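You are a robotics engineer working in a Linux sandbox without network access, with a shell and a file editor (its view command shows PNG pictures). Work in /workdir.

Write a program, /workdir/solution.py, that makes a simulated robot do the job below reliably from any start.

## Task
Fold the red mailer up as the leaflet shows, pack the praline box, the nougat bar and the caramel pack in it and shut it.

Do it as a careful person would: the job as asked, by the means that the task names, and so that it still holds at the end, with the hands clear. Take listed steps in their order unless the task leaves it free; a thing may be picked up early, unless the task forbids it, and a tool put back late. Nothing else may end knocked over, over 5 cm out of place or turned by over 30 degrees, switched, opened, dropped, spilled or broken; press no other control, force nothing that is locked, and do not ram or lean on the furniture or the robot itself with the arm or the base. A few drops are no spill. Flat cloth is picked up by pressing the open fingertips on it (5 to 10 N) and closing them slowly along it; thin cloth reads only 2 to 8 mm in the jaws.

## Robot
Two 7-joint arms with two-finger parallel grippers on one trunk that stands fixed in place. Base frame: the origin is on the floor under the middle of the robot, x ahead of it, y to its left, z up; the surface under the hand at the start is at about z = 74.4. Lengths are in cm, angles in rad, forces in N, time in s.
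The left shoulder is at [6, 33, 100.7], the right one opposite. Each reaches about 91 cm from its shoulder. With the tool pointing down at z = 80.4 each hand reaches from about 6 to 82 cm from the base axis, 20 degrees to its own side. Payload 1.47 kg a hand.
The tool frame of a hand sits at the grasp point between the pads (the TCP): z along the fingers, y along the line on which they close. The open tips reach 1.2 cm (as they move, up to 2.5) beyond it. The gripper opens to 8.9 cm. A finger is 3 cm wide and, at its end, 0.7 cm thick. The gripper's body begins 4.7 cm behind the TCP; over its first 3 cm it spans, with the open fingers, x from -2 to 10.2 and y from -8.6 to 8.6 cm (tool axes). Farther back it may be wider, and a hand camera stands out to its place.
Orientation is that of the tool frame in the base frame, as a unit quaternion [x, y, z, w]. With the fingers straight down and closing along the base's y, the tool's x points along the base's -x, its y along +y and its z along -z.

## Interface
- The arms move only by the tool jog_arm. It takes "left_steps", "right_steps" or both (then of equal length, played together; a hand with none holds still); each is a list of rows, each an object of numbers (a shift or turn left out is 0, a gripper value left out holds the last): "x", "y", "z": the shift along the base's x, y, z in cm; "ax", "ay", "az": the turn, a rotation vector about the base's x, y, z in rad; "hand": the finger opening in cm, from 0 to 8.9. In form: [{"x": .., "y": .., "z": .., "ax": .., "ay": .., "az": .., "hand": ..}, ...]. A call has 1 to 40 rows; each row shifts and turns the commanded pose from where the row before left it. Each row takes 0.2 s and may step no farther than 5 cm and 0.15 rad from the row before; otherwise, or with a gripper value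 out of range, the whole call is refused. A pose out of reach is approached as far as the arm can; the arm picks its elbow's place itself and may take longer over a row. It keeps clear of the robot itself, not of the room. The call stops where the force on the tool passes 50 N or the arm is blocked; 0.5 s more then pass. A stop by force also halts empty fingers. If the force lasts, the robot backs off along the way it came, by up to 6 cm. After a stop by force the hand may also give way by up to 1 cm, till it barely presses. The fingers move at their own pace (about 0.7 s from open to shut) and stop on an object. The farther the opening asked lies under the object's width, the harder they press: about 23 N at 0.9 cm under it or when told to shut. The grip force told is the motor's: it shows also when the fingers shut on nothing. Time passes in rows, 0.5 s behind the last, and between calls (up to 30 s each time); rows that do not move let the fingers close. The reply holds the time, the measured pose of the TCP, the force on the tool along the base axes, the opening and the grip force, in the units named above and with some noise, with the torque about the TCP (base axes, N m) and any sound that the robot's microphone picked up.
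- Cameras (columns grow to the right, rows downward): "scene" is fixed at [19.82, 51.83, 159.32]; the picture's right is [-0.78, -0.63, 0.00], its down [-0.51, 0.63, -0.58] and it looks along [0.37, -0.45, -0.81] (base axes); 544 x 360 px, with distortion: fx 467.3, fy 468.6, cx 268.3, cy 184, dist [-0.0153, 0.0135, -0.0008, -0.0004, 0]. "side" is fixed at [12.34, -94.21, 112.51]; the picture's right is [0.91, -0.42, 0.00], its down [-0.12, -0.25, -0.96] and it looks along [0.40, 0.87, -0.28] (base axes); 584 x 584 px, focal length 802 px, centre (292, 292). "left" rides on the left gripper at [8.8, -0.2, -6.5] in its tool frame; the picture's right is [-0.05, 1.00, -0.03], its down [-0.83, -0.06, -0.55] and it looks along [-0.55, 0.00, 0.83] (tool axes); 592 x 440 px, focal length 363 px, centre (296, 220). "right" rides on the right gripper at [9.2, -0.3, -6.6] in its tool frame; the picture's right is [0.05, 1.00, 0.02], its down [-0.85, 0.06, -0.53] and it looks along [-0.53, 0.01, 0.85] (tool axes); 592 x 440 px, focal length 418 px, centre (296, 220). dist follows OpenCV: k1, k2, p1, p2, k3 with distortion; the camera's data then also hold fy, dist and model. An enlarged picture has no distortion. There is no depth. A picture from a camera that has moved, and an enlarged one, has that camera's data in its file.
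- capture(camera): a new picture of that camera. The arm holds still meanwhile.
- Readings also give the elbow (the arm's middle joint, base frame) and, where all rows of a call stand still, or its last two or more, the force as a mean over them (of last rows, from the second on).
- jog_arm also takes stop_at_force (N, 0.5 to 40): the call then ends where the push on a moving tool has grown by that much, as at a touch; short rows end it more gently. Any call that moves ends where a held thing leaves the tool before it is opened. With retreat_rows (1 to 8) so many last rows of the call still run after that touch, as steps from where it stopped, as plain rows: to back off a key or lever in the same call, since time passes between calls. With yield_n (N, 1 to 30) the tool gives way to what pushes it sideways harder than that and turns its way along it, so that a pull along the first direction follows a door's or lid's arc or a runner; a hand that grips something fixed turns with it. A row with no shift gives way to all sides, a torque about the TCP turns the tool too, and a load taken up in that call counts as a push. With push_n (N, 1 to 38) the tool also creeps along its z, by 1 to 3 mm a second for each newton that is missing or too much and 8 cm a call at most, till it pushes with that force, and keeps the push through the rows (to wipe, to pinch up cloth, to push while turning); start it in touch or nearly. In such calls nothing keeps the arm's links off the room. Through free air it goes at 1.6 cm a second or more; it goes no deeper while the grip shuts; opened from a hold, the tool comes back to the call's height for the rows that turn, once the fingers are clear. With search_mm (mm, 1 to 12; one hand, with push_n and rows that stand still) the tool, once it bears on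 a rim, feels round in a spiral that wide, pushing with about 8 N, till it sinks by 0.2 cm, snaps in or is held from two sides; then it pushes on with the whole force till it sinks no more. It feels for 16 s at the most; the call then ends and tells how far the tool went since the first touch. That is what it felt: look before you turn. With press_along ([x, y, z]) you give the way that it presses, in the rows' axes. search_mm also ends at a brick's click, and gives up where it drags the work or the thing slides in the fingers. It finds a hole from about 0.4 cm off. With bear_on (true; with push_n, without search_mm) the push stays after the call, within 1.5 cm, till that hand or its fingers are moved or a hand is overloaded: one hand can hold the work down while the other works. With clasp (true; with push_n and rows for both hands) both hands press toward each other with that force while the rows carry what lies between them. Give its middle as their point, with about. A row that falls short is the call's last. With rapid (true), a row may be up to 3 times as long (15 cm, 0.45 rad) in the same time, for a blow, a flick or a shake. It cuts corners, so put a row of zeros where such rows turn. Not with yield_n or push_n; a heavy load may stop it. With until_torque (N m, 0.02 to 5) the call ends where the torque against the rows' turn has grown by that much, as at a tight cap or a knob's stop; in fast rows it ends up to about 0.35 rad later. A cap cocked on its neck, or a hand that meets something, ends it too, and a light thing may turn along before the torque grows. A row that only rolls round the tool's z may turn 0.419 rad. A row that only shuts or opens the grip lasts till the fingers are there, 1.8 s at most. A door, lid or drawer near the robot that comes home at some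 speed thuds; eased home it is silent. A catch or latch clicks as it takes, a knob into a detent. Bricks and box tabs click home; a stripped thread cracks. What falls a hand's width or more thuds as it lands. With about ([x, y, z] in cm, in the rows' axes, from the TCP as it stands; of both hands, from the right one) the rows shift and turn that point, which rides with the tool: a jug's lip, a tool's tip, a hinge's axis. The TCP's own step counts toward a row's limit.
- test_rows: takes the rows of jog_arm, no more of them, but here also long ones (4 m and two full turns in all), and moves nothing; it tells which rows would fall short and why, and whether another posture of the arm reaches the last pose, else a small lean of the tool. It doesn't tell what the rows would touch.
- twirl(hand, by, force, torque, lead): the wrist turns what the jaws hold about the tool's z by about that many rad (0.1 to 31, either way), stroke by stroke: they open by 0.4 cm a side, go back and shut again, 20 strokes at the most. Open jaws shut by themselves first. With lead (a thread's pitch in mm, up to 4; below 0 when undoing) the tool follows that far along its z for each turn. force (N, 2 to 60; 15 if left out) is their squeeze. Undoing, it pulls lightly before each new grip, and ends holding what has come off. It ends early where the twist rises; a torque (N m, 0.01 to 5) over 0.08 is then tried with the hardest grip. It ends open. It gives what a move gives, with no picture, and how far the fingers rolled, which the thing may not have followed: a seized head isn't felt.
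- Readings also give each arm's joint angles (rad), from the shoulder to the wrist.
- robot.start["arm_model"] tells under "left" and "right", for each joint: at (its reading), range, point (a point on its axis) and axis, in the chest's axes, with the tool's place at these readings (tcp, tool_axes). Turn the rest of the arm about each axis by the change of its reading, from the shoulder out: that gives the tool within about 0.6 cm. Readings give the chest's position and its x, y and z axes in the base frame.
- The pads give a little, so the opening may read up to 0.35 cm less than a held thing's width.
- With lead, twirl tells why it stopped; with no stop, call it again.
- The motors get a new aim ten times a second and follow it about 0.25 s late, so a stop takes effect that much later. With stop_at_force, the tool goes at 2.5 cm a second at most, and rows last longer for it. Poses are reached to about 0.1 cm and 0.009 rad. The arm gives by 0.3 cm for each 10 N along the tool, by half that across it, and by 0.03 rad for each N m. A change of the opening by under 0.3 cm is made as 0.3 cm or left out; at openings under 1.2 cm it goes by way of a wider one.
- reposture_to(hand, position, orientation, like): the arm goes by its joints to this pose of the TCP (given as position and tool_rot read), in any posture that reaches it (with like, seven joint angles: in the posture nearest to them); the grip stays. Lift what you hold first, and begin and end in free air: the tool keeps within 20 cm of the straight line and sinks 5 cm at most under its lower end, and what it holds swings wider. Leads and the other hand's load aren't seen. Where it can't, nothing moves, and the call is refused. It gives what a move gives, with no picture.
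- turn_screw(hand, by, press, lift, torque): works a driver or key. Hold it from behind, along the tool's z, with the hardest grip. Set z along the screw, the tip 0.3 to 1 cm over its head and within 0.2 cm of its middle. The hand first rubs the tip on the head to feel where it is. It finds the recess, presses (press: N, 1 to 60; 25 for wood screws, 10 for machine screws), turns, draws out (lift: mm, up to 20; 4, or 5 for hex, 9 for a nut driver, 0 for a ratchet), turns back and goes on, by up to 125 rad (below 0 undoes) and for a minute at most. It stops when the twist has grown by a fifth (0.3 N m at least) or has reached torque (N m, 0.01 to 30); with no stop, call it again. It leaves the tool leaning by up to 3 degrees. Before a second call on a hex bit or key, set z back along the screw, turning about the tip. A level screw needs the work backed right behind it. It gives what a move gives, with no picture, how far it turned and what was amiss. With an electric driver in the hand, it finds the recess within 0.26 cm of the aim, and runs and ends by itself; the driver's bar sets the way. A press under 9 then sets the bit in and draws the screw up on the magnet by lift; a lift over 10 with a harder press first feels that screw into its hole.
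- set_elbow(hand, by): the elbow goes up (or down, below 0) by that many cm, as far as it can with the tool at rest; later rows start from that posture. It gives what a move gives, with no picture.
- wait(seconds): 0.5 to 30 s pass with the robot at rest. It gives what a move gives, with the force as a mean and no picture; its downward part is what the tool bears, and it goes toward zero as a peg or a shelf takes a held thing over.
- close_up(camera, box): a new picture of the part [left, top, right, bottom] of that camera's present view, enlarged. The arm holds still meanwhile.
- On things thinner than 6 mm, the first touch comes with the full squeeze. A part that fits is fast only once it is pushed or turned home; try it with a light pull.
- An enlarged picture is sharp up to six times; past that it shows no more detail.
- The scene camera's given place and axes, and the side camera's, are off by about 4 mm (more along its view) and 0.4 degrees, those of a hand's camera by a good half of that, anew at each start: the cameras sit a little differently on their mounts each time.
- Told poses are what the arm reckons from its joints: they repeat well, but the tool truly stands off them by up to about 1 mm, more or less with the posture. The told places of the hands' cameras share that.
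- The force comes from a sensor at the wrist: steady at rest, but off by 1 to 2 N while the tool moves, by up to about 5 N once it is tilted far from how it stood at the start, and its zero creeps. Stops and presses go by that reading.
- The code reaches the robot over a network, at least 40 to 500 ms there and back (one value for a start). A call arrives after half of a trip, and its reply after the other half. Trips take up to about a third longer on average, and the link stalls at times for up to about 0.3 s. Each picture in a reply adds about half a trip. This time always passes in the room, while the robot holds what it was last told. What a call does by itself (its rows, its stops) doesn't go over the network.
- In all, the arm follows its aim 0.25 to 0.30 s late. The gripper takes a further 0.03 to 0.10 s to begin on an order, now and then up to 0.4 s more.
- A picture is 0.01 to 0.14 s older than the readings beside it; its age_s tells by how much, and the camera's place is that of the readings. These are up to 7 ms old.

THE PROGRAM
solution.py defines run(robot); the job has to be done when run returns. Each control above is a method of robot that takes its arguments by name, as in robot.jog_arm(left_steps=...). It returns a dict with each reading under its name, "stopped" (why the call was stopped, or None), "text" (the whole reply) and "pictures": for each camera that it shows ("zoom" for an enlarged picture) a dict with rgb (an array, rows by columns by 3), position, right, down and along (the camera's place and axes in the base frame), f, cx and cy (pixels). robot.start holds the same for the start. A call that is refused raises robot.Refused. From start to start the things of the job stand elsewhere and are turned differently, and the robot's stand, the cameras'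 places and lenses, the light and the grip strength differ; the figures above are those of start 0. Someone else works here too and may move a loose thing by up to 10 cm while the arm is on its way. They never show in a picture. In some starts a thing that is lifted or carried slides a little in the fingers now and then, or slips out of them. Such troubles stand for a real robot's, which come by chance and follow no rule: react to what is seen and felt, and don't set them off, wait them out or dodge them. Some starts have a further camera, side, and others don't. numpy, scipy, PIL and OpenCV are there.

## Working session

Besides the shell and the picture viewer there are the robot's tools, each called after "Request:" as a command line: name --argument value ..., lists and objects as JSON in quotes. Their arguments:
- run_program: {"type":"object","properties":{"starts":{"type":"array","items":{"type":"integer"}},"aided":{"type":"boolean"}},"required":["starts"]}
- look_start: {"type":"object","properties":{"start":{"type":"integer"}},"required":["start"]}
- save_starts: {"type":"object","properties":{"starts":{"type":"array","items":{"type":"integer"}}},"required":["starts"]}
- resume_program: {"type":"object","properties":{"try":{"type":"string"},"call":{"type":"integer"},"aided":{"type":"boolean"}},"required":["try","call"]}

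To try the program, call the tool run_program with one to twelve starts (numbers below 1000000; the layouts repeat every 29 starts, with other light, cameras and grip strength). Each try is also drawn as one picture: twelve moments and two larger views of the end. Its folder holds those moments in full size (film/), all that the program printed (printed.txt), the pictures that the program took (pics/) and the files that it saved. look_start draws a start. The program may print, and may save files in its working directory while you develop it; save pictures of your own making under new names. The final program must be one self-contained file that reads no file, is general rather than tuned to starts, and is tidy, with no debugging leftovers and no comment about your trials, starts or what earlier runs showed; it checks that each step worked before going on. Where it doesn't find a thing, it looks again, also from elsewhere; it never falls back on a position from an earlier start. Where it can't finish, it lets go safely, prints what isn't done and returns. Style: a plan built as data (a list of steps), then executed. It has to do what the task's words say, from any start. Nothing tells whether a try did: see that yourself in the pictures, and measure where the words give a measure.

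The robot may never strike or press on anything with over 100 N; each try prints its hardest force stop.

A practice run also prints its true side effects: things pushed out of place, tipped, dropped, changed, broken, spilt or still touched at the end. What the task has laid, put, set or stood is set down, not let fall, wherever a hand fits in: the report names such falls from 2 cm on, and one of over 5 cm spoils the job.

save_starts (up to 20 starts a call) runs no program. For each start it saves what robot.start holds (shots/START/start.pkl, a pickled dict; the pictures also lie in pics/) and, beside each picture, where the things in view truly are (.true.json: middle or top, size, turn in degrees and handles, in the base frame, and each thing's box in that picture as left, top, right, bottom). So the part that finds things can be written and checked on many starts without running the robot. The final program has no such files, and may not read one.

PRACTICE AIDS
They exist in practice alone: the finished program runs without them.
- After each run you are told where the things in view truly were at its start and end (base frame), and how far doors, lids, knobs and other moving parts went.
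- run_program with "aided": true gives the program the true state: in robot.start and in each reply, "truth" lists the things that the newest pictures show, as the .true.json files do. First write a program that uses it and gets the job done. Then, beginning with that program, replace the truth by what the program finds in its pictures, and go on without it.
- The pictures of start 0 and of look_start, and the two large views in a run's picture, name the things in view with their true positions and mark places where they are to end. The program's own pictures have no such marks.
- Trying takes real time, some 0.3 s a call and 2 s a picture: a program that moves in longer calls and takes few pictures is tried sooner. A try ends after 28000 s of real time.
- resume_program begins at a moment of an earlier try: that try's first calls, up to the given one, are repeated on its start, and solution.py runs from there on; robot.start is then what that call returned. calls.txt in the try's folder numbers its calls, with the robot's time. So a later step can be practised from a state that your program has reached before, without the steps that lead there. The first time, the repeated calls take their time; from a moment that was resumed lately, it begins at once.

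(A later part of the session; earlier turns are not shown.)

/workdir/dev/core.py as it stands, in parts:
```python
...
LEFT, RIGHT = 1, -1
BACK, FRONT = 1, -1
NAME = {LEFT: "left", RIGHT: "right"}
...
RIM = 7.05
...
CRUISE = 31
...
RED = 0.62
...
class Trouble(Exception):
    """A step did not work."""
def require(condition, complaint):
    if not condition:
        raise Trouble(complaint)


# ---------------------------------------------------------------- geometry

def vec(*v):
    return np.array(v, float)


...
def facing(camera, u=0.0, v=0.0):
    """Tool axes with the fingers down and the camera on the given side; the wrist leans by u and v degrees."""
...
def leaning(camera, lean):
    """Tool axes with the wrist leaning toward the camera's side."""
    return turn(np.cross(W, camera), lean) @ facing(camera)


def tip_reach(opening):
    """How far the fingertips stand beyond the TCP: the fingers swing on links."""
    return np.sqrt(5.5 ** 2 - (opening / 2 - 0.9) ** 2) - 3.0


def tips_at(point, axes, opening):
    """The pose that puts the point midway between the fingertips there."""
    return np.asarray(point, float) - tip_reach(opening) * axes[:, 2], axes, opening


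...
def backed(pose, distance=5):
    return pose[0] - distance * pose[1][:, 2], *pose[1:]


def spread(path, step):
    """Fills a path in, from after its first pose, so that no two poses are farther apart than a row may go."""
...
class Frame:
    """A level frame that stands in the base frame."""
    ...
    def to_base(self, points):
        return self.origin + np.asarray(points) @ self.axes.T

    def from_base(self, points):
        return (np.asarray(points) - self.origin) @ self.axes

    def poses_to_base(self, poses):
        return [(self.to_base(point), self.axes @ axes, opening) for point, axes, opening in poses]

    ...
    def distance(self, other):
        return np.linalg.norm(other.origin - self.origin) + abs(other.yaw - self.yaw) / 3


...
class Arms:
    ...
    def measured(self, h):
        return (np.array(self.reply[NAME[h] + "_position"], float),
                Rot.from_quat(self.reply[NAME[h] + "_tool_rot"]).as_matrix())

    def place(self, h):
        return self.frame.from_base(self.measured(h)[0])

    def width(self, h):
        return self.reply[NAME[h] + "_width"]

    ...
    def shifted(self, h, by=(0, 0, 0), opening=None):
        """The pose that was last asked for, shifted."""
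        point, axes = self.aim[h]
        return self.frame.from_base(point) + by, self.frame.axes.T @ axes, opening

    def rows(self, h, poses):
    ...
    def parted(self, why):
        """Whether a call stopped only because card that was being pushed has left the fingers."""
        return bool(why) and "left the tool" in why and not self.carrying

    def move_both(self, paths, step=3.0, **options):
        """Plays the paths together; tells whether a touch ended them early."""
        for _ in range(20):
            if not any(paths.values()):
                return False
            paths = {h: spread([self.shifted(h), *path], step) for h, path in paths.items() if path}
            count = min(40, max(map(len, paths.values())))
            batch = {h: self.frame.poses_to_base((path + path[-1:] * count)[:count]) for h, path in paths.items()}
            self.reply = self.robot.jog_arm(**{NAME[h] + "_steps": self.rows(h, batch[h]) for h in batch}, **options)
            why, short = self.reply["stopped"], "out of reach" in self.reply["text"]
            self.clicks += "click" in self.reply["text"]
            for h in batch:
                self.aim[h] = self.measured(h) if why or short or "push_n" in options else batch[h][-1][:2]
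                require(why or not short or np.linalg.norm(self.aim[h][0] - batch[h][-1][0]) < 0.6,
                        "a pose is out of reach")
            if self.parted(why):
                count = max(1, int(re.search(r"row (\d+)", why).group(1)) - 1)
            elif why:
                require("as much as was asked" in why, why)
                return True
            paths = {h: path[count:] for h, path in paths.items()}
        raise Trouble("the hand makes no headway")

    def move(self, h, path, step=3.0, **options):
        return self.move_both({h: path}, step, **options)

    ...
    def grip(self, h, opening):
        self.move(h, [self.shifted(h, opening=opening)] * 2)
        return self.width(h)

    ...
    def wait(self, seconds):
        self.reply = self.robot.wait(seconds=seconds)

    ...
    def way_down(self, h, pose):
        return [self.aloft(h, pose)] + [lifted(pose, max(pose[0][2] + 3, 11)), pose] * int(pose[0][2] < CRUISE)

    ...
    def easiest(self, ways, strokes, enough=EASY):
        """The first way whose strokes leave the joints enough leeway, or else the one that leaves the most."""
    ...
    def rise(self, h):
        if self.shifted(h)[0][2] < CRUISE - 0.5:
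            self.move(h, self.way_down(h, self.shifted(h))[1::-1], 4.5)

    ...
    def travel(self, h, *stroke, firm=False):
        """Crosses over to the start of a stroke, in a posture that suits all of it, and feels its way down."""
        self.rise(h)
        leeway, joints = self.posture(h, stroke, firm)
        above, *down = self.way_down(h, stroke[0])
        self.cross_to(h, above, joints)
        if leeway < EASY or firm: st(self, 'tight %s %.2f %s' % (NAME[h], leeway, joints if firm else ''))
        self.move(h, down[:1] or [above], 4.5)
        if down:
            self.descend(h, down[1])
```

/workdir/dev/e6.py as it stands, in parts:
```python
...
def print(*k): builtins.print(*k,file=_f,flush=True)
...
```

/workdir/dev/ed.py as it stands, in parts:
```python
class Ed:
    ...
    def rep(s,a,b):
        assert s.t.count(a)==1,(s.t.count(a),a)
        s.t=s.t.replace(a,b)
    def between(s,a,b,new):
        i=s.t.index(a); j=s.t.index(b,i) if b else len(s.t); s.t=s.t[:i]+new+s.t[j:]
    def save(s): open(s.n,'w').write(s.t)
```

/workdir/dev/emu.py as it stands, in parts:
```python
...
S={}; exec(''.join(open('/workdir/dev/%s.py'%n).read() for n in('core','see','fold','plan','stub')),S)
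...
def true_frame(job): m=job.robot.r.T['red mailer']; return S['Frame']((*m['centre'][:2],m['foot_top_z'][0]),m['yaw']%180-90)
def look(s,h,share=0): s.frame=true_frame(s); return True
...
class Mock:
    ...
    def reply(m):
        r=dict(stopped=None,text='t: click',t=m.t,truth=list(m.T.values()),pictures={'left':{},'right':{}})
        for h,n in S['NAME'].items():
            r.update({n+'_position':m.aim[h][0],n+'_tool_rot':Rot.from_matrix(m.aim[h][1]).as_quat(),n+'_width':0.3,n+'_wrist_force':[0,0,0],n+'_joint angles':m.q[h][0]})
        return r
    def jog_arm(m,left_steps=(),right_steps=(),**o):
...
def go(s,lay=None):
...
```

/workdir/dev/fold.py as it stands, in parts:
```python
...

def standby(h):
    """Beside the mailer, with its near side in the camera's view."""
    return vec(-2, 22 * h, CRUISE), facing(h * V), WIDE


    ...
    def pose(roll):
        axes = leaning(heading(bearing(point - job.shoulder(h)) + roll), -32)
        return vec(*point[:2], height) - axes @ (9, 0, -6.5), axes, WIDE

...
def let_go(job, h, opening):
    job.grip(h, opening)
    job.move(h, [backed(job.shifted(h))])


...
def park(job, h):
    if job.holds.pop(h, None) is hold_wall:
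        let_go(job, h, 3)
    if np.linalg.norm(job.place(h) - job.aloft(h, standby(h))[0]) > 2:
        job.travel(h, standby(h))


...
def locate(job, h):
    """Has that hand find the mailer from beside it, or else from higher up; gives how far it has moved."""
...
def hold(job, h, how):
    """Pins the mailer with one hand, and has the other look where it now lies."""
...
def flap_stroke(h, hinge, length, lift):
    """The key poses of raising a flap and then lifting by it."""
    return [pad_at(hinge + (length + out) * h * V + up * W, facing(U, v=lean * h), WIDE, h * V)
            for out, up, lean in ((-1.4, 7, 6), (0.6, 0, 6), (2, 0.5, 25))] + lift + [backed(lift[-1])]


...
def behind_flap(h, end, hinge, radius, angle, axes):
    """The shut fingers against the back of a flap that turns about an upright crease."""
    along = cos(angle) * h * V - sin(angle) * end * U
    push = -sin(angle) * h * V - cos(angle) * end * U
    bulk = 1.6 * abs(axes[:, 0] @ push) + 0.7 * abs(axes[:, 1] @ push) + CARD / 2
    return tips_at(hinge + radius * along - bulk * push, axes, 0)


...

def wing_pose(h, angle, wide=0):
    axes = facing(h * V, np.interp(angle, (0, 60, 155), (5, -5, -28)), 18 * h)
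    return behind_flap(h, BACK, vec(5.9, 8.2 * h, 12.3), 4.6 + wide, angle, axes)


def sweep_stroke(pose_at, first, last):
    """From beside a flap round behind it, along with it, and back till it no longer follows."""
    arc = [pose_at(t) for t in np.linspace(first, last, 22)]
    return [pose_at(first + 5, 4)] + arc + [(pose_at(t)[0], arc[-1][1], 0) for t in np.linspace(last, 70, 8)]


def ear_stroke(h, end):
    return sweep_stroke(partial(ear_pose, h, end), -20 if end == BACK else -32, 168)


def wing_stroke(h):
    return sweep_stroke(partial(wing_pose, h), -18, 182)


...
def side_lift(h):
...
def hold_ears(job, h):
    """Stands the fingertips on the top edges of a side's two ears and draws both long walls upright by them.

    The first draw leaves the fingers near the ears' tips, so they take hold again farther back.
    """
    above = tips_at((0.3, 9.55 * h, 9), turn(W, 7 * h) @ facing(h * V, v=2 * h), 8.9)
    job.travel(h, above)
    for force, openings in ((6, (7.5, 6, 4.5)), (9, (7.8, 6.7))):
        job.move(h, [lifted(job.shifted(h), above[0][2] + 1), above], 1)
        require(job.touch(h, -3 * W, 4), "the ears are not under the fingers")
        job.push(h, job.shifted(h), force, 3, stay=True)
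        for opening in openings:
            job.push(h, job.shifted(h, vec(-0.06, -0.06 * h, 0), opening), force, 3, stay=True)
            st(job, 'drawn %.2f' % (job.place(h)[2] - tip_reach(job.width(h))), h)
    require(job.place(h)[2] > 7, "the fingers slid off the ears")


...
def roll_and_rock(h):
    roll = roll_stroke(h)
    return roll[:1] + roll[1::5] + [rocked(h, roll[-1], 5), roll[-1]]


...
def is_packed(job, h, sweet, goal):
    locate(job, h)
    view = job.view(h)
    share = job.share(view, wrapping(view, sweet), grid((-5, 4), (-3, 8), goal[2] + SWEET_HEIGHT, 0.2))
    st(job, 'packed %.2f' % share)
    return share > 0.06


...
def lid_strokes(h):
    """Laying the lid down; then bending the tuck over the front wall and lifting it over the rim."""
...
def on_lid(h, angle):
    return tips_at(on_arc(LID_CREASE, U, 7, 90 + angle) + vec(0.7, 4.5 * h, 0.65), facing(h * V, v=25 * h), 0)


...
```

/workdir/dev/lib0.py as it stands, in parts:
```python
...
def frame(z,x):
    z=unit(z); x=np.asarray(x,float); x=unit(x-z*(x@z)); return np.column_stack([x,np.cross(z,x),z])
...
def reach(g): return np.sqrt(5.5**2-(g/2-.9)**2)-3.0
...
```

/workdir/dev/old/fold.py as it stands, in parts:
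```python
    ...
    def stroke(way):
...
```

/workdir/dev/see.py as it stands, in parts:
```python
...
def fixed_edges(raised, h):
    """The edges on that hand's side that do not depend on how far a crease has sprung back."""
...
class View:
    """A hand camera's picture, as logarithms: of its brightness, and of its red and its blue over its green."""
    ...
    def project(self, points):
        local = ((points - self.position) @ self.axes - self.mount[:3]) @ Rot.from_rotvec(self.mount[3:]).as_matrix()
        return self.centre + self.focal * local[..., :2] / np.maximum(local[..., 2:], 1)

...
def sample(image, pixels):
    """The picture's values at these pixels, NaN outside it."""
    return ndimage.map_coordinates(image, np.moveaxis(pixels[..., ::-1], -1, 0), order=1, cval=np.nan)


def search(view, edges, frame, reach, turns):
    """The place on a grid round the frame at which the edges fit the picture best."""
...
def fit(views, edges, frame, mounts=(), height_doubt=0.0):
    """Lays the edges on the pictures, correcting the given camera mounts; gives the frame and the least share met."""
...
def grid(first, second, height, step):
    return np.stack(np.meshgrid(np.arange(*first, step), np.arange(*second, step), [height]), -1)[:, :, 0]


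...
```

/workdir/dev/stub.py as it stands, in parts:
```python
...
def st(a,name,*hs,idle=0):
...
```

```bash
cd /workdir && cat dev/emu dev/emu.py; cat /tmp/r.py; cat dev/t4.py; for s in 32 34 35 37 38 39 40 41 42 43; do echo -n "$s: "; grep -E "drawn" runs/076_start$s/log.txt | awk '{printf "%s ", $2}'; grep drawn runs/076_start$s/log.txt | tail -1 | grep -o -E "w[0-9.]+|[BF]W=[0-9]+" | tr '\n' ' '; echo; done
```

```text
#!/bin/bash
cd /workdir; export OMP_NUM_THREADS=1 OPENBLAS_NUM_THREADS=1
python3 dev/emu.py 0 1 2 3 4 5 6 > /tmp/e1 2>&1 & python3 dev/emu.py 7 8 9 10 11 12 13 14 > /tmp/e2 2>&1; wait; cat /tmp/e1 /tmp/e2 | grep -v '^ *$'
# kinematic dry run of the whole plan on the known layouts
import sys,os,json,glob; sys.path.insert(0,'/workdir/dev'); os.chdir('/tmp')
from kin import *
from feas import clear
S={}; exec(''.join(open('/workdir/dev/%s.py'%n).read() for n in('core','see','fold','plan','stub')),S)
S['require']=lambda *k:None
def touch(s,h,by,force=3,step=.1): s.move(h,[s.shifted(h,np.array(by)*0.5)]); return True
S['Arms'].touch=touch; S['has_card']=lambda *k:True
DRAG=S['drag']
def true_frame(job): m=job.robot.r.T['red mailer']; return S['Frame']((*m['centre'][:2],m['foot_top_z'][0]),m['yaw']%180-90)
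def look(s,h,share=0): s.frame=true_frame(s); return True
class FV:
    red=np.zeros(1)
    def surroundings(s,e): return 0,0
def spot(view,frame,sweet,slack):
    job=S['JOB']; t=job.robot.r.T[job.step[9:]]; return frame.from_base(t['centre'])*(1,1,0),S['heading'](t['yaw']-frame.yaw),*t['size'][:2]
def is_packed(job,h,sweet,goal): S['locate'](job,h); return False
S['Job'].look=look; S['Job'].view=lambda s,h:FV(); S['Job'].share=lambda *k:0
S.update(search=lambda *k:0,fit=lambda *k:(true_frame(S['JOB']),1),spot_sweet=spot,overhang=lambda v,s,*k:s.length/2,is_packed=is_packed,feel_card=lambda *k:.39)
class Mock:
    Refused=Exception
    def __init__(m,s,lay=None):
        d=pickle.load(open(f'/workdir/shots/{s}/start.pkl','rb')); m.K=arms(s); m.q={h:np.array([d[n+'_joint angles']]) for h,n in S['NAME'].items()}
        m.T={}
        for f in glob.glob(f'/workdir/shots/{s}/pics/*.true.json'):
            for t in json.load(open(f))['things']: m.T[t['name']]=t
        if lay: m.T['red mailer']['centre'][:2]=lay[:2]; m.T['red mailer']['yaw']=lay[2]-90
        m.aim={h:[x[0] for x in m.K[h].fk(m.q[h])[:2]] for h in m.q}; m.t=0; m.bad={}; m.job=None; m.rep=0
        m.start={**d,**m.reply()}
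    def reply(m):
        r=dict(stopped=None,text='t: click',t=m.t,truth=list(m.T.values()),pictures={'left':{},'right':{}})
        for h,n in S['NAME'].items():
            r.update({n+'_position':m.aim[h][0],n+'_tool_rot':Rot.from_matrix(m.aim[h][1]).as_quat(),n+'_width':0.3,n+'_wrist_force':[0,0,0],n+'_joint angles':m.q[h][0]})
        return r
    def jog_arm(m,left_steps=(),right_steps=(),**o):
        m.t+=0.7+0.2*max(len(left_steps),len(right_steps))
        for h,rows in((1,left_steps),(-1,right_steps)):
            k=m.K[h]
            for r in rows:
                d=np.array([r[c] for c in'xyz']); w=np.array([r['a'+c] for c in'xyz']); assert np.linalg.norm(d)<5 and np.linalg.norm(w)<0.15
                if 'stop_at_force' in o: m.t+=max(0,np.linalg.norm(d)/2.5-0.2)
                m.aim[h]=[m.aim[h][0]+d,Rot.from_rotvec(w).as_matrix()@m.aim[h][1]]
                q,e=k.step(m.q[h],*m.aim[h],n=4,lam=0.004,mx=0.3)
                if e[0]>0.1: q,e=k.step(q,*m.aim[h],n=60,lam=0.004,mx=0.1)
                if np.abs(q-m.q[h]).max()>0.6: m.bad.setdefault((m.job.step.replace('the ','')[:20],'LR'[h<0]),set()).add('fast')
                m.q[h]=q; lim=np.minimum(q-k.rng[:,0],k.rng[:,1]-q)[0]
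                key=(m.job.step.replace('the ','')[:20],'LR'[h<0])
                if e[0]>0.15: m.bad.setdefault(key,set()).add('X'+('^' if m.aim[h][0][2]>88 else ''))
                if os.environ.get('DBG') and os.environ['DBG']==key[0]+key[1]: print(m.job.frame.from_base(m.aim[h][0]).round(1),q[0],e)
                if lim.min()<0.05: m.bad.setdefault(key,set()).add('j%d'%(lim.argmin()+1))
        return m.reply()
    def reposture_to(m,hand,position,orientation,like):
        h=1 if hand=='left' else -1; m.aim[h]=[np.array(position),Rot.from_quat(orientation).as_matrix()]; m.q[h],e=m.K[h].step(np.array([like]),*m.aim[h],n=30,lam=0.01); m.rep+=1; m.t+=3; return m.reply()
    def wait(m,seconds): m.t+=seconds; return m.reply()
    def capture(m,camera): return m.reply()
def go(s,lay=None):
    m=Mock(s,lay); job=m.job=S['Job'](m); ways=[]
    S['st']=lambda a,n,*k,**w: ways.append('{%s %s}'%(''.join(x[0] for x in a.step.split() if x!='the'),n.replace(', ',',').replace('way ','').replace('0.30 ','').replace('tight ',''))) if n.startswith(('way','tight')) and not (n[:3]=='way' and ('(' not in n or 'pack' in a.step) and '0.30' in n and 'side' not in a.step) and not (n[0]=='t' and float(n.split()[2])>0.15 and not ('[' in n and 'left' in n)) else None
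    def drag(job,goal):
        m.T['red mailer']['centre'][:2]=goal.origin[:2]; m.T['red mailer']['yaw']=goal.yaw-90; ways.append('->%s %.0f'%(goal.origin[:2].round(),goal.yaw)); DRAG(job,goal)
    S['drag']=drag
    for what,step,args in S['PLAN']:
        job.step=what; f=job.frame; step(job,*args); m.T['red mailer']['centre'][:2]=job.frame.origin[:2]
    print(s,lay or LAY[s],'t=%d rep=%d'%(m.t,m.rep),*ways,'\n     ',' '.join('[%s %s %s]'%(*k,','.join(sorted(v))) for k,v in m.bad.items()),flush=True)
if __name__=='__main__':
    for s in(map(int,sys.argv[1:]) if len(sys.argv)>1 else LAY): go(s)
import sys; sys.path.insert(0,'/workdir/dev')
from emu import *
def J(s,lay=None):
    m=Mock(s,lay); job=S['Job'](m); job.frame=true_frame(job); return job
def info(job,h):
    st=S['roll_and_rock'](h); l,q=job.posture(h,st); c=job.chains[h]
    path=job.way_down(h,st[0])+st[1:-2]; P=job.frame.poses_to_base(path[:1]+S['spread'](path,3)); q=q[None]
    for p in P: q,sp=c.solve(q,p,4,.2)
    q2,_=c.solve(q,job.frame.poses_to_base([st[-2]])[0],8,.2)
    places,axes,tool=c.forward(q); R=np.concatenate([np.cross(axes, places[:, -1:] - places[:, :-1]), 30 * axes], 2)[0]
    return '%.2f %s dq %.2f sv %.1f'%(l,q[0].round(2),np.abs(q2-q).max(),np.linalg.svd(R)[1][-1])
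if __name__=='__main__':
  for s in range(15):
    job=J(s); print(s,LAY[s],info(job,1),'|',info(job,-1)[-15:])
exec(open('/workdir/dev/t3.py').read().split('for s,d,T in shots')[0])
P=dict(runs('056_start1'))['056_start1']; M,o,yaw=CAL['056_start1']
for i in (0,19,23,24,25): print(i,P[i]['truth']['nougat bar']['centre'],P[i]['pic']['position'],P[i]['pic']['along'])
v=View(P[25]['pic'],M[-1]); v.table=table(View(P[3]['pic'],M[-1]),Frame(o,yaw)); print(spot_sweet(v,Frame((0,0,o[2]),0),SW['nougat bar']))
for s,d,T in shots():
    if s>14: break
    out=[]
    def pts(t,L=None):
        a=heading(t['yaw']); b=np.cross(W,a); return np.array([t['centre']+i*t['size'][0]*a+j*t['size'][1]*b for i in np.linspace(-.5,.5,40) for j in np.linspace(-.5,.5,20)])
    N=[n for n in SW if n in T]
    for k,n in enumerate(N[:-1]):
        t=T[n]; F=Frame(t['centre'],t['yaw']); q=F.from_base(np.vstack([pts(T[m]) for m in N[k+1:]])); q=q[abs(q[:,0])<1.7]
        out.append((abs(q[:,1]).min()-t['size'][1]/2) if len(q) else 99)
    m=T['red mailer']; F=Frame(m['centre'],m['yaw']+90)
    print(s,np.round(out,1),[F.from_base(T[n]['centre'])[:2].round().tolist() for n in N])
32: 6.48 5.75 5.60 6.62 6.55 w6.80 
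34: 6.69 5.87 5.74 6.65 6.72 w6.68 BW=83 
35: 6.59 6.06 5.80 6.66 6.57 w6.53 
37: 6.57 6.08 5.77 6.66 6.62 w6.56 
38: 6.64 6.09 5.72 6.63 6.55 w6.85 
39: 6.27 5.69 5.17 6.20 5.45 w6.89 BW=41 
40: 6.64 5.99 5.67 6.64 6.47 w6.84 
41: 6.62 6.02 5.68 6.60 6.57 w6.76 
42: 6.53 5.97 5.70 6.66 6.56 w6.55 
43: 6.69 6.21 5.94 6.64 6.55 w6.80 
```

```bash
cd /workdir && cp dev/core.py dev/old/core_076.py && cp dev/fold.py dev/old/fold_076.py && cat dev/ed.py && cat > /tmp/v1.py <<'E'
import sys,os,glob,pickle; sys.path.insert(0,'/workdir/dev'); os.chdir('/tmp')
exec(''.join(open('/workdir/dev/%s.py'%n).read() for n in('core','see','fold')))
import collections
R=collections.defaultdict(list)
for d in sorted(glob.glob('/workdir/runs/07[16]_*')):
    if not os.path.exists(d+'/pics.pkl'): continue
    for p in pickle.load(open(d+'/pics.pkl','rb')):
        h=p['h']; T={''.join(w[0] for w in n.split()[2:]).upper():t['now'] for n,t in p['truth'].items() if 'now' in t and 'mailer' in n}
        F=Frame(*p['frame'])
        if np.linalg.norm(F.from_base(p['tool'][0])-standby(h)[0])>6 or len(p['raised'])<2: continue
        v=View(p['pic'],p['mounts'][h]); s='LR'[h<0]
        e=fixed_edges(p['raised'],h); F,met=fit([v],e,F)
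        if met<0.6: continue
        def share(pts):
            x=sample((v.red>RED).astype(np.float32),v.project(F.to_base(pts))); return np.mean(x>0.5) if np.isfinite(x).all() else -1
        if ('inner wall',1) not in p['raised'] and 'left inner' not in p['step']:
            for end in(1,-1):
                k=s+'BF'[end<0]+'E'
                R[k,T.get(k,0)>45].append(share(grid((6.5,7.1),(9.9,10.9),0,.1)*(end,h,1)))
        if ('side',-1) in p['raised'] and T.get('L',0)<30:
            k=s+'LW'; R[k,T.get(k,0)>45].append(share(grid((6,7),(11,12.5),14,.1)*(1,h,1)))
for k in sorted(R): print(k,len(R[k]),np.percentile(R[k],[0,5,25,50,75,95,100]).round(2))
E
python3 /tmp/v1.py
```

```text
class Ed:
    def __init__(s,n): s.n='/workdir/dev/%s.py'%n; s.t=open(s.n).read()
    def rep(s,a,b):
        assert s.t.count(a)==1,(s.t.count(a),a)
        s.t=s.t.replace(a,b)
    def between(s,a,b,new):
        i=s.t.index(a); j=s.t.index(b,i) if b else len(s.t); s.t=s.t[:i]+new+s.t[j:]
    def save(s): open(s.n,'w').write(s.t)
('LBE', False) 36 [1. 1. 1. 1. 1. 1. 1.]
('LBE', True) 60 [0. 0. 0. 0. 0. 0. 0.]
('LFE', False) 54 [1. 1. 1. 1. 1. 1. 1.]
('LFE', True) 42 [0. 0. 0. 0. 0. 0. 0.]
('LLW', False) 65 [0.63 0.66 0.73 0.79 0.86 0.96 0.98]
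('RBE', False) 36 [1. 1. 1. 1. 1. 1. 1.]
('RBE', True) 104 [0. 0. 0. 0. 0. 0. 0.]
('RFE', False) 56 [0.   0.   0.   0.04 0.1  0.33 0.78]
('RFE', True) 84 [0. 0. 0. 0. 0. 0. 0.]
('RLW', False) 201 [0.87 0.91 0.98 1.   1.   1.   1.  ]
('RLW', True) 24 [0.   0.   0.   0.   0.   0.02 0.09]
```

```bash
cd /workdir && sed -i 's/R\[k,T.get(k,0)>45\].append(share(grid((6,7),(11,12.5),14,.1)\*(1,h,1)))/[R[k,T.get(k,0)>45,g].append(share(grid(*g,.1)*(1,h,1))) for g in (((6,7),(11,12.5),14),((6.5,7.5),(11,12),14),((6,7),(11.5,12.5),15),((6.5,7.5),(11.5,12.5),16),((6.5,7.5),(11,12),12))]/' /tmp/v1.py && python3 /tmp/v1.py | grep LW
```

```text
('LLW', False, ((6, 7), (11, 12.5), 14)) 65 [0.63 0.66 0.73 0.79 0.86 0.96 0.98]
('LLW', False, ((6, 7), (11.5, 12.5), 15)) 65 [0.34 0.37 0.43 0.48 0.55 0.64 0.68]
('LLW', False, ((6.5, 7.5), (11, 12), 12)) 65 [0.61 0.65 0.8  0.85 0.93 0.99 1.  ]
('LLW', False, ((6.5, 7.5), (11, 12), 14)) 65 [0.15 0.19 0.25 0.31 0.39 0.51 0.54]
('LLW', False, ((6.5, 7.5), (11.5, 12.5), 16)) 65 [0.   0.   0.   0.   0.   0.   0.01]
('RLW', False, ((6, 7), (11, 12.5), 14)) 201 [0.87 0.91 0.98 1.   1.   1.   1.  ]
('RLW', False, ((6, 7), (11.5, 12.5), 15)) 201 [0.58 0.6  0.66 0.7  0.76 0.85 0.94]
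('RLW', False, ((6.5, 7.5), (11, 12), 12)) 201 [0.86 0.88 0.94 0.96 0.99 1.   1.  ]
('RLW', False, ((6.5, 7.5), (11, 12), 14)) 201 [0.38 0.43 0.5  0.55 0.61 0.76 0.85]
('RLW', False, ((6.5, 7.5), (11.5, 12.5), 16)) 201 [0.   0.   0.   0.   0.   0.04 0.13]
('RLW', True, ((6, 7), (11, 12.5), 14)) 24 [0.   0.   0.   0.   0.   0.02 0.09]
('RLW', True, ((6, 7), (11.5, 12.5), 15)) 24 [0. 0. 0. 0. 0. 0. 0.]
('RLW', True, ((6.5, 7.5), (11, 12), 12)) 24 [0.   0.   0.   0.   0.   0.05 0.15]
('RLW', True, ((6.5, 7.5), (11, 12), 14)) 24 [0. 0. 0. 0. 0. 0. 0.]
('RLW', True, ((6.5, 7.5), (11.5, 12.5), 16)) 24 [0. 0. 0. 0. 0. 0. 0.]
```

```bash
cd /workdir && cat > /tmp/p.py <<'E'
import sys; sys.path.insert(0,'dev')
from ed import Ed
c=Ed('core')
c.between('    def move_both(','    def move(','''    def move_both(self, paths, step=3.0, slack=0.6, **options):
        """Plays the paths together, falling short by no more than the slack; tells whether a touch ended them."""
        for _ in range(30):
            if not any(paths.values()):
                return False
            paths = {h: spread([self.shifted(h), *path], step) for h, path in paths.items() if path}
            count = min(40, max(map(len, paths.values())))
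            batch = {h: self.frame.poses_to_base((path + path[-1:] * count)[:count]) for h, path in paths.items()}
            self.reply = self.robot.jog_arm(**{NAME[h] + "_steps": self.rows(h, batch[h]) for h in batch}, **options)
            why, short = self.reply["stopped"], re.search(r"out of reach.*?row (\\d+)", self.reply["text"])
            self.clicks += "click" in self.reply["text"]
            for h in batch:
                self.aim[h] = self.measured(h) if why or short or "push_n" in options else batch[h][-1][:2]
            if self.parted(why):
                count = max(1, int(re.search(r"row (\\d+)", why).group(1)) - 1)
            elif why:
                require("as much as was asked" in why, why)
                return True
            elif short:
                first = int(short.group(1))
                misses = np.max([[np.linalg.norm(pose[0] - self.aim[h][0]) for pose in batch[h][first - 1:]]
                                 for h in batch], 0)
                require(misses.min() < slack, "a pose is out of reach")
                count = first + misses.argmin()
            paths = {h: path[count:] for h, path in paths.items()}
        raise Trouble("the hand makes no headway")

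''')
c.rep('self.move(h, self.way_down(h, self.shifted(h))[1::-1], 4.5)','self.move(h, self.way_down(h, self.shifted(h))[1::-1], 4.5, slack=5)')
c.rep('self.move(h, down[:1] or [above], 4.5)','self.move(h, down[:1] or [above], 4.5, slack=1.5)')
c.save()
f=Ed('fold')
f.rep('''def standby(h):
    """Beside the mailer, with its near side in the camera's view."""
    return vec(-2, 22 * h, CRUISE)''','''def standby(h, u=-2):
    """Beside the mailer, with its near side in the camera's view."""
    return vec(u, 22 * h, CRUISE)''')
f.rep('job.move(h, [backed(job.shifted(h))])','job.move(h, [backed(job.shifted(h))], slack=3)')
f.between('def wing_pose','def sweep_stroke','''def wing_pose(h, lean, angle, wide=0):
    axes = facing(h * V, np.interp(angle, (0, 60, 155), (5, -5, -28)), lean * h)
    return behind_flap(h, BACK, vec(5.9, 8.2 * h, 12.3), 4.6 + wide, angle, axes)


''')
f.between('def wing_stroke','# ------','''def wing_stroke(h, lean=18):
    return sweep_stroke(partial(wing_pose, h, lean), -18, 182)


def sweep(job, h, stroke):
    """Sweeps a flap round and holds it there so that the crease sets."""
    job.travel(h, *stroke)
    job.move(h, stroke[1:2])
    require(not job.move(h, stroke[1:-8], 1, stop_at_force=15), "the flap is caught")
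    job.wait(11)
    st(job, 'swept', h)
    job.move(h, stroke[-8:], 1.5)


def fold_ear(job, h, end):
    hold(job, -h, hold_base)
    sweep(job, h, ear_stroke(h, end))
    job.travel(h, standby(h) if end == BACK else standby(h, 5))
    require(not job.sees_card(h, grid((6.5, 7.1), (9.9, 10.9), 0, 0.1) * (end, h, 1)), "the ear still sticks out")


def fold_wing(job, h):
    hold(job, -h, hold_wall)
    sweep(job, h, wing_stroke(h, job.easiest((18, 26, 34), lambda lean: [(h, wing_stroke(h, lean))], 0.2)))
    park(job, h)
    require(not job.sees_card(h, grid((6, 7), (11, 12.5), 14, 0.1) * (1, h, 1)), "the wing still sticks out")


''')
f.between("    view = job.view(h)\n    st(job, 'gape",None,'''    require(not job.sees_card(h, grid((-5, -1), (10.2, 10.8), RIM, 0.2) * (1, -h, 1)), "the lid gapes")
''')
f.rep('require(job.place(h)[2] > 7, "the fingers slid off the ears")','require(job.place(h)[2] - tip_reach(job.width(h)) > 5.9, "the fingers slid off the ears")')
f.save()
s=Ed('see')
s.t+='''
    def sees_card(self, h, points):
        view = self.view(h)
        st(self, 'card %.2f' % self.share(view, view.red > RED, points))
        return self.share(view, view.red > RED, points) > 0.35
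'''
s.save()
E
python3 /tmp/p.py; grep -h "out of reach" runs/*/log.txt | sed -E 's/^.*(jog_arm|reposture_to)//' | sed -E "s/\] \[.*//; s/[0-9.]+/N/g" | sort | uniq -c | sort -rn | head -12 | cut -c1-330
```

```text
      9  ['right hand out of reach, approached as far as the arm can: row N (row N: the arm is stretched; short by N cm and N rad)'
      6  ["left hand out of reach, approached as far as the arm can: row N (row N: the arm would meet the robot's body; short by N cm and N rad)"]
      4  ["left hand out of reach, approached as far as the arm can: row N (row N: the arm would meet the robot's body; short by N cm and N rad)"
      2  ["left hand out of reach, approached as far as the arm can: row N (row N: the arm would meet the robot's body; short by N cm and N rad)", 'stops so far: N', "stopped in row N (left hand): the arm was blocked (arm near the robot's body); the commanded pose is now the measured one"]
      2   TROUBLE a pose is out of reach l F[ N -N -N] wN r F[ N -N -N] wN [-N  N  N] N/N LLW=N
      1  ['left hand out of reach, approached as far as the arm can: row N (row N: the arm is stretched; short by N cm and N rad)']
      1  ['left hand out of reach, approached as far as the arm can: row N (row N: joint N at its end (N is at the shoulder); short by N cm and N rad)', 'stops so far: N, the hardest at N N'
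      1  ['left hand out of reach, approached as far as the arm can: row N (row N: joint N at its end (N is at the shoulder); short by N cm and N rad)'
      1  ["right hand out of reach, approached as far as the arm can: row N (row N: the arm would meet the robot's body; short by N cm and N rad)"]
      1   TROUBLE a pose is out of reach l F[N N N] wN r F[-N -N N] wN [N  N  N] N/N BW=N FW=N LBE=N LFE=N RBE=N
      1   TROUBLE a pose is out of reach l F[N N N] wN r F[-N -N  N] wN [N N N] N/N LIW=N LWT=N
      1   TROUBLE a pose is out of reach l F[N N N] wN r F[-N -N  N] wN [N N N] N/N LBE=N LIW=N LOW=N LWT=N
```

```bash
cd /workdir && nproc && python3 - <<'E'
import sys; sys.path.insert(0,'dev')
from ed import Ed
e=Ed('emu')
e.rep("m.T['red mailer']['centre'][:2]=job.frame.origin[:2]\n","m.T['red mailer']['centre'][:2]=job.frame.origin[:2]\n        if what.startswith('roll the left'): m.T['red mailer']['centre'][:2]=job.frame.to_base((1.6,0.5,0))[:2]; m.T['red mailer']['yaw']+=3\n")
e.rep("S['Job'].share=lambda *k:0","S['Job'].share=lambda *k:0; S['Job'].sees_card=lambda *k:0")
e.save()
E
cat > dev/mc.py <<'E'
from emu import *
rng=np.random.default_rng(int(sys.argv[1]))
for i in range(int(sys.argv[2])):
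    go(int(rng.integers(15)),(round(rng.uniform(33,58)),round(rng.uniform(2,28)),round(rng.uniform(-48,40))))
E
export OMP_NUM_THREADS=1 OPENBLAS_NUM_THREADS=1; (python3 dev/emu.py 7 9; python3 dev/mc.py 1 14) > /tmp/m1 2>&1 & python3 dev/mc.py 2 16 > /tmp/m2 2>&1; wait; cat /tmp/m1 /tmp/m2 | grep -v '^ *$' | cut -c1-330
```

```text
2
7 (48.7, 26.7, 8) t=950 rep=68 {rfw (-1,35,70)} {rbw (1,35,80)} {rlsw 0.22 shift 0} {rliwi left [-1.61 -0.64  0.95  2.18  0.69  1.22  2.37]} {ppb 0.19 (None,12,0,-1)} {pnb 0.24 (8,10,1,-1)} {pcp 0.26 (8,10,1,-1)} {frwi 0.25 26} {sl right -0.02 } 
      [shut lid R X,X^,fast,j2,j4]
9 (43.8, 24.8, 19) t=938 rep=68 {rfw (-1,35,70)} {rbw 0.22 (1,35,70)} {rlsw 0.25 shift 2} {rliwi left 0.25 [-1.53 -0.93  0.74  2.35  0.73  1.39  2.44]} {frwi -0.01 34} {frwi right -0.01 } {sl right -0.57 } 
      [fold right wing in R X^,j4] [shut lid R X,X^,j6,j7]
7 (57, 6, 35) t=995 rep=73 ->[56.  6.] 9 {rfw (-1,35,70)} {rbw 0.22 (1,25,70)} {rlsw shift 0} {rliwi left [ 1.6  -0.69 -1.14  2.05 -0.8   1.28 -2.29]} 
7 (41, 13, 25) t=992 rep=73 {biwr 0.26 <Frame object at 0x7f9f3b1af9b0>} ->[41. 12.] 6 {rfw (-1,25,70)} {rbw (1,35,60)} {rlsw shift 0} {rliwi left [ 1.24 -1.17 -0.76  2.41 -0.88  1.57 -2.29]} 
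3 (47, 3, 18) t=938 rep=68 {rfw (-1,25,70)} {rbw (1,25,70)} {rlsw 0.24 shift 0} {rliwi left [ 0.29 -0.57  0.02  2.39 -0.15  1.13 -2.47]} 
6 (46, 11, 21) t=942 rep=68 {rfw (-1,25,70)} {rbw (1,35,70)} {rlsw shift 3} {rliwi left [ 1.2  -0.96 -0.75  2.34 -0.81  1.48 -2.08]} {frwi 0.24 34} 
      [fold left back ear i L fast,j5]
1 (44, 5, -13) t=933 rep=68 {rfw (-1,15,60)} {rbw (1,25,70)} {rlsw shift 0} {rliwi left [-1.32 -0.85  1.02  2.11  0.86  1.39  2.41]} 
4 (38, 9, 18) t=990 rep=73 {biwr 0.28 <Frame object at 0x7f9f3b1d6ed0>} ->[39.  9.] 0 {rfw (-1,15,60)} {rbw (1,35,60)} {rlsw shift 0} {rliwi left [ 1.36 -1.16 -0.76  2.36 -0.87  1.59 -2.32]} 
0 (45, 27, 37) t=991 rep=73 {biwr 0.28 <Frame object at 0x7f9f3b1d4170>} ->[43. 27.] 18 {rfw (-1,35,70)} {rbw 0.18 (1,35,70)} {rlsw 0.24 shift 0} {rliwi left 0.24 [ 0.65 -1.01 -0.74  2.37 -0.72  1.41 -2.65]} {ppb 0.25 (None,12,1,1)} {sl right -0.04 } 
      [shut lid R X,X^,fast,j2,j4]
4 (51, 16, -24) t=942 rep=68 {rfw (-1,25,70)} {rbw (1,15,60)} {rlsw shift 0} {rliwi left [-2.03 -0.8   1.4   1.69  1.    1.49  2.05]} 
10 (57, 15, -38) t=986 rep=73 ->[55. 13.] -10 {rfw (-1,25,70)} {rbw (1,15,60)} {rlsw shift 0} {rliwi left [-1.81 -0.61  1.43  1.84  0.76  1.24  2.43]} 
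2 (49, 22, 6) t=936 rep=68 {rfw (-1,25,70)} {rbw (1,35,70)} {rlsw shift 0} {rliwi left [-1.67 -0.84  0.98  2.15  0.84  1.38  2.32]} 
11 (34, 16, -8) t=937 rep=68 {rfw 0.29 (-1,25,70)} {rbw (1,35,70)} {rlsw shift 6} {rliwi left [ 1.73  0.94 -2.31  2.27  0.84  1.47  2.18]} 
13 (35, 19, 27) t=1084 rep=83 {biwr 0.13 <Frame object at 0x7f9f3b1d0050>} ->[35. 19.] 0 {biwr left 0.09 } ->[35. 19.] 0 ->[35. 19.] 0 {rfw 0.27 (-1,35,80)} {rbw (1,35,70)} {flfei left 0.13 } {rlsw shift 6} {rliwi left [ 1.63  0.98 -2.33  2.3   0.84  1.48  2.2 ]} 
      [bring it within reac L j4] [raise front wall R fast] [fold left front ear  L j4]
3 (40, 24, -3) t=938 rep=68 {rfw (-1,25,70)} {rbw (1,25,70)} {rlsw shift 0} {rliwi left [ 1.5   0.89 -2.3   2.27  0.83  1.45  2.04]} 
8 (46, 22, -35) t=934 rep=66 {rfw (-1,25,70)} {rbw (-1,35,80)} {rlsw shift 0} {rliwi left [-2.11 -0.71  1.44  1.69  0.94  1.5   1.81]} 
12 (40, 23, -40) t=980 rep=71 {biwr 0.24 <Frame object at 0x7f8755b67590>} ->[39. 21.] -30 {rfw (-1,25,70)} {rbw (-1,25,70)} {rlsw shift 0} {rliwi left [-1.58 -0.57  1.06  2.03  0.73  1.36  1.9 ]} 
      [raise back wall R j1]
3 (48, 21, -31) t=938 rep=68 {rfw (-1,25,70)} {rbw (1,15,60)} {rlsw shift 0} {rliwi left [ 1.05  0.58 -1.59  1.71  0.81  1.37  1.95]} 
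13 (40, 19, 1) t=938 rep=68 {rfw (-1,25,70)} {rbw (1,35,70)} {rlsw shift 2} {rliwi left [ 1.62  0.98 -2.32  2.3   0.84  1.48  2.21]} 
0 (37, 13, 11) t=982 rep=73 {biwr 0.29 <Frame object at 0x7f8755baed50>} ->[38. 13.] 3 {rfw (-1,25,70)} {rbw (1,35,70)} {rlsw 0.28 shift 0} {rliwi left 0.28 [ 1.   -1.07 -0.66  2.43 -0.72  1.46 -2.51]} 
14 (49, 27, 12) t=993 rep=73 {biwr 0.29 <Frame object at 0x7f8755bcb350>} ->[49. 27.] 9 {rfw (-1,35,70)} {rbw (1,35,80)} {rlsw 0.19 shift 0} {rliwi left [-1.62 -0.66  0.92  2.16  0.69  1.27  2.37]} {ppb 0.18 (8,12,1,1)} {sl right -0.58 } 
      [shut lid R X,X^,j6]
6 (43, 7, -18) t=942 rep=68 {rfw (-1,15,60)} {rbw (1,25,70)} {rlsw shift 0} {rliwi left [-1.34 -0.77  1.05  2.1   0.82  1.34  2.31]} 
8 (55, 22, -20) t=992 rep=73 {biwr 0.25 <Frame object at 0x7f8755bcba10>} ->[55. 22.] -10 {rfw (-1,25,70)} {rbw (1,15,60)} {rlsw 0.21 shift 0} {rliwi left [-2.05 -0.48  1.54  1.77  0.66  1.24  2.33]} {ppb 0.11 (None,12,1,1)} {ppb right 0.11 } 
      [pack praline box R X^,j4]
7 (56, 14, 13) t=986 rep=73 {biwr 0.29 <Frame object at 0x7f8755bd5a30>} ->[56. 14.] 6 {rfw (-1,35,70)} {rbw 0.17 (1,25,70)} {rlsw shift 0} {rliwi left [ 1.44 -0.67 -1.19  2.02 -0.75  1.23 -2.56]} {pcp -0.01 (None,0,0,1)} {pcp right -0.01 } 
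      [pack caramel pack R X]
10 (36, 7, 30) t=987 rep=71 {biwr 0.17 <Frame object at 0x7f8755bc1fd0>} ->[36. -1.] 0 {rfw 0.13 (-1,15,60)} {rfw right 0.13 } {rbw (-1,35,60)} {rlsw shift 0} {rliwi left [ 1.52 -1.05 -0.69  2.43 -0.8   1.51 -2.05]} 
1 (50, 24, 9) t=944 rep=68 {rfw (-1,35,70)} {rbw 0.25 (1,35,80)} {rlsw 0.25 shift 0} {rliwi left [-1.73 -0.83  0.99  2.13  0.84  1.38  2.34]} {sl right -0.05 } 
      [shut lid R X^]
6 (46, 17, 28) t=976 rep=71 ->[46. 16.] 14 {rfw (-1,25,70)} {rbw (-1,15,60)} {rlsw shift 1} {rliwi left [ 1.15 -1.04 -0.81  2.33 -0.85  1.49 -2.31]} 
6 (44, 25, 6) t=935 rep=68 {rfw (-1,25,70)} {rbw (1,25,70)} {rlsw shift 0} {rliwi left [-1.54 -0.78  0.81  2.27  0.73  1.33  2.27]} 
1 (45, 20, -18) t=941 rep=68 {rfw (-1,25,70)} {rbw (1,25,70)} {rlsw shift 0} {rliwi left [-1.61 -0.53  1.12  2.    0.69  1.27  2.15]} 
12 (46, 8, -39) t=932 rep=66 {rfw (-1,15,60)} {rbw 0.28 (-1,35,80)} {flbei left 0.14 } {rlsw shift 1} {rliwi left [ 1.28  0.63 -1.58  1.64  0.85  1.39  2.1 ]} 
      [raise right side wal R fast]
7 (51, 14, 31) t=988 rep=73 ->[50. 13.] 16 {rfw (-1,35,70)} {rbw (1,35,80)} {rlsw shift 1} {rliwi left [ 1.27 -0.89 -0.9   2.26 -0.85  1.39 -2.24]} {frwi 0.23 26} 
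0 (54, 12, 38) t=984 rep=73 {biwr 0.27 <Frame object at 0x7f8755bd64b0>} ->[51. 10.] 19 {rfw (-1,35,70)} {rbw (1,35,80)} {rlsw shift 0} {rliwi left [ 0.08 -0.49  0.    2.32 -0.11  1.09 -2.69]} {frwi 0.07 34} {frwi right 0.07 } 
```

```bash
cd /workdir && cat > /tmp/p.py <<'E'
import sys; sys.path.insert(0,'dev')
from ed import Ed
f=Ed('fold')
f.between('def hold_wall','def locate','''def side_grip(h):
    return tips_at((-2.2, 8.94 * h, 5.2), facing(-U, u=-10), 4.4)


def hold_wall(job, h):
    """Pinches a finished side wall, which also keeps the box from turning."""
    job.travel(h, side_grip(h))
    require(0.6 < job.grip(h, 0) < 1.5, "the side wall is not between the fingers")


''')
f.between('def farthest_strokes','def other_places','''def folding_strokes(job, frame):
    """The strokes of folding that ask most of the arms, were the blank to lie there."""
    strokes = [(RIGHT, roll_and_rock(RIGHT))]
    for h in NAME:
        strokes += [(h, ear_stroke(h, BACK)), (h, ear_stroke(h, FRONT)),
                    (h, flap_stroke(h, 16.92 * h * V, 6.73, sum(side_lift(h), [])[::3]))]
    return [(h, job.frame.poses_from(frame, stroke)) for h, stroke in strokes]


''')
f.t=f.t.replace('farthest_strokes','folding_strokes')
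f.rep('def find_sweet(','''def closing_strokes(job, frame):
    """The strokes of packing and shutting that ask most of the arms, were the box to stand there."""
    strokes = [(RIGHT, sum(lid_strokes(RIGHT), [])), (RIGHT, [(3 * W, leaning(-U, 12), 0)]),
               (LEFT, [on_lid(LEFT, 35), on_lid(LEFT, 90)])]
    for h in NAME:
        strokes += [(h, wing_stroke(h)), (h, [side_grip(h)])]
    return [(h, job.frame.poses_from(frame, stroke)) for h, stroke in strokes]


def place_box(job, h):
    """Slides the box by a side wall, within the patch that the blank lay on, if the arms need that for the rest."""
    locate(job, -h)
    places = itertools.starmap(job.frame.moved, itertools.product((0, -3, -6, 3), (0, -4, -8), (0, -10, -20, 10)))
    goal = job.easiest(sorted(places, key=job.frame.distance), partial(closing_strokes, job), 0.2)
    if job.frame.distance(goal) > 0:
        grasp = job.frame.poses_from(goal, [side_grip(h)])[0]
        hold_wall(job, h, grasp)
        job.move(h, [(*grasp[:2], 0)], 0.7)
        job.frame = goal
        st(job, 'moved', h)
        let_go(job, h, 3)
        require(locate(job, -h) < 2, "the box did not come along")


def find_sweet(''')
f.rep('''def hold_wall(job, h):''','def hold_wall(job, h, *then):')
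f.rep('job.travel(h, side_grip(h))','job.travel(h, side_grip(h), *then)')
f.rep('def wing_pose(h, lean, angle, wide=0):','def wing_pose(h, angle, wide=0):')
f.rep('(5, -5, -28)), lean * h)','(5, -5, -28)), 18 * h)')
f.rep('def wing_stroke(h, lean=18):\n    return sweep_stroke(partial(wing_pose, h, lean)','def wing_stroke(h):\n    return sweep_stroke(partial(wing_pose, h)')
f.rep('wing_stroke(h, job.easiest((18, 26, 34), lambda lean: [(h, wing_stroke(h, lean))], 0.2))','wing_stroke(h)')
f.save()
c=Ed('core')
c.rep('    def moved(','''    def poses_from(self, other, poses):
        return Frame(self.from_base(other.origin), other.yaw - self.yaw).poses_to_base(poses)

    def moved(''')
c.save()
p=Ed('plan')
p.rep('    ("pack the praline','    ("bring the box within reach", place_box, (LEFT,)),\n    ("pack the praline')
p.save()
s=Ed('stub')
s.rep("Job0=Job\n","Job0=Job\nFrame.__repr__=lambda s:'<%.0f,%.0f,%.0f>'%(*s.origin[:2],s.yaw)\n")
s.save()
e=Ed('emu')
e.rep("def look(s,h,share=0): s.frame=true_frame(s); return True","def look(s,h,share=0):\n    if 'the box' not in s.step: s.frame=true_frame(s)\n    return True")
e.rep("m.T['red mailer']['centre'][:2]=job.frame.origin[:2]\n","m.T['red mailer']['centre'][:2]=job.frame.origin[:2]; m.T['red mailer']['yaw']=job.frame.yaw-90\n")
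e.rep("and 'side' not in a.step)","and 'side' not in a.step and 'the box' not in a.step) and not ('wall' in a.step and '0.30' in n and 'side' not in a.step)")
e.save()
E
python3 /tmp/p.py; export OMP_NUM_THREADS=1 OPENBLAS_NUM_THREADS=1; (python3 dev/emu.py 7 9 4; python3 dev/mc.py 1 14) > /tmp/m1 2>&1 & python3 dev/mc.py 2 16 > /tmp/m2 2>&1; wait; cat /tmp/m1 /tmp/m2 | grep -v '^ *$' | cut -c1-330
```

```text
7 (48.7, 26.7, 8) t=971 rep=71 {rlsw 0.22 shift 0} {bbwr <47,27,11>} 
9 (43.8, 24.8, 19) t=964 rep=71 {rbw 0.22 (1,35,70)} {rlsw 0.25 shift 2} {rliwi left 0.25 [-1.53 -0.93  0.74  2.35  0.73  1.39  2.44]} {bbwr <47,26,12>} 
4 (56.7, 24.1, -47) t=992 rep=73 ->[52. 20.] -12 {biwr right 0.14 } {rlsw shift 0} {bbwr <54,20,-9>} 
7 (57, 6, 35) t=995 rep=73 ->[56.  6.] 9 {rbw 0.22 (1,25,70)} {rlsw shift 0} {bbwr 0.29 <57,6,12>} 
7 (41, 13, 25) t=992 rep=73 {biwr 0.26 <41,12,6>} ->[41. 12.] 6 {rlsw shift 0} {bbwr <43,13,9>} 
3 (47, 3, 18) t=938 rep=68 {rlsw 0.24 shift 0} {bbwr <48,4,21>} 
6 (46, 11, 21) t=963 rep=71 {rlsw shift 3} {bbwr <47,12,24>} 
      [fold left back ear i L fast,j5]
1 (44, 5, -13) t=933 rep=68 {rlsw shift 0} {bbwr <46,5,-10>} 
4 (38, 9, 18) t=990 rep=73 {biwr 0.28 <39,9,0>} ->[39.  9.] 0 {rlsw shift 0} {bbwr <41,10,3>} 
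0 (45, 27, 37) t=1013 rep=76 {biwr 0.28 <43,27,18>} ->[43. 27.] 18 {rbw 0.18 (1,35,70)} {rlsw 0.24 shift 0} {rliwi left 0.24 [ 0.65 -1.01 -0.74  2.37 -0.72  1.41 -2.65]} {bbwr <42,27,22>} 
4 (51, 16, -24) t=942 rep=68 {rlsw shift 0} {bbwr <53,16,-21>} 
10 (57, 15, -38) t=986 rep=73 ->[55. 13.] -10 {rlsw shift 0} {bbwr <57,13,-6>} 
2 (49, 22, 6) t=936 rep=68 {rlsw shift 0} {bbwr <51,23,9>} 
11 (34, 16, -8) t=937 rep=68 {rfw 0.29 (-1,25,70)} {rlsw shift 6} {bbwr <42,15,-5>} 
13 (35, 19, 27) t=1084 rep=83 {biwr 0.13 <35,19,0>} ->[35. 19.] 0 {biwr left 0.09 } ->[35. 19.] 0 ->[35. 19.] 0 {rfw 0.27 (-1,35,80)} {flfei left 0.13 } {rlsw shift 6} {bbwr <43,19,3>} 
      [bring it within reac L j4] [raise front wall R fast] [fold left front ear  L j4]
3 (40, 24, -3) t=938 rep=68 {rlsw shift 0} {bbwr <42,24,0>} 
8 (46, 22, -35) t=934 rep=66 {rlsw shift 0} {bbwr <48,21,-32>} 
12 (40, 23, -40) t=945 rep=68 {rlsw shift 0} {bbwr 0.23 <42,22,-37>} 
3 (48, 21, -31) t=938 rep=68 {rlsw shift 0} {bbwr <50,21,-28>} 
13 (40, 19, 1) t=938 rep=68 {rlsw shift 2} {bbwr <44,20,4>} 
0 (37, 13, 11) t=982 rep=73 {biwr 0.29 <38,13,3>} ->[38. 13.] 3 {rlsw 0.28 shift 0} {rliwi left 0.28 [ 1.   -1.07 -0.66  2.43 -0.72  1.46 -2.51]} {bbwr <40,14,6>} 
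14 (49, 27, 12) t=966 rep=71 {rbw 0.27 (1,35,80)} {rlsw 0.18 shift 0} {rrsw right -0.05 } {bbwr 0.28 <49,23,15>} 
6 (43, 7, -18) t=942 rep=68 {rlsw shift 0} {bbwr <45,7,-15>} 
8 (55, 22, -20) t=1005 rep=76 ->[55. 22.] -10 {rlsw 0.21 shift 0} {bbwr 0.29 <53,22,-7>} 
7 (56, 14, 13) t=1007 rep=76 {biwr 0.29 <56,14,6>} ->[56. 14.] 6 {rbw 0.17 (1,25,70)} {rlsw shift 0} {bbwr <55,14,10>} {pcp 0.26 (8,-10,0,1)} 
10 (36, 7, 30) t=987 rep=71 {biwr 0.17 <36,-1,0>} ->[36. -1.] 0 {rfw 0.13 (-1,15,60)} {rfw right 0.13 } {rlsw shift 0} {bbwr <38,-0,3>} 
1 (50, 24, 9) t=965 rep=71 {rbw 0.25 (1,35,80)} {rlsw 0.25 shift 0} {bbwr <49,24,12>} 
6 (46, 17, 28) t=976 rep=71 ->[46. 16.] 14 {rlsw shift 1} {bbwr <48,17,17>} 
6 (44, 25, 6) t=935 rep=68 {rlsw shift 0} {bbwr <46,26,9>} 
1 (45, 20, -18) t=941 rep=68 {rlsw shift 0} {bbwr <47,20,-15>} 
12 (46, 8, -39) t=932 rep=66 {rbw 0.28 (-1,35,80)} {flbei left 0.14 } {rlsw shift 1} {bbwr <48,7,-36>} 
      [raise right side wal R fast]
7 (51, 14, 31) t=1014 rep=76 ->[50. 13.] 16 {rlsw shift 1} {bbwr <50,13,18>} 
0 (54, 12, 38) t=1005 rep=76 {biwr 0.27 <51,10,19>} ->[51. 10.] 19 {rlsw shift 0} {bbwr <50,10,22>} 
```

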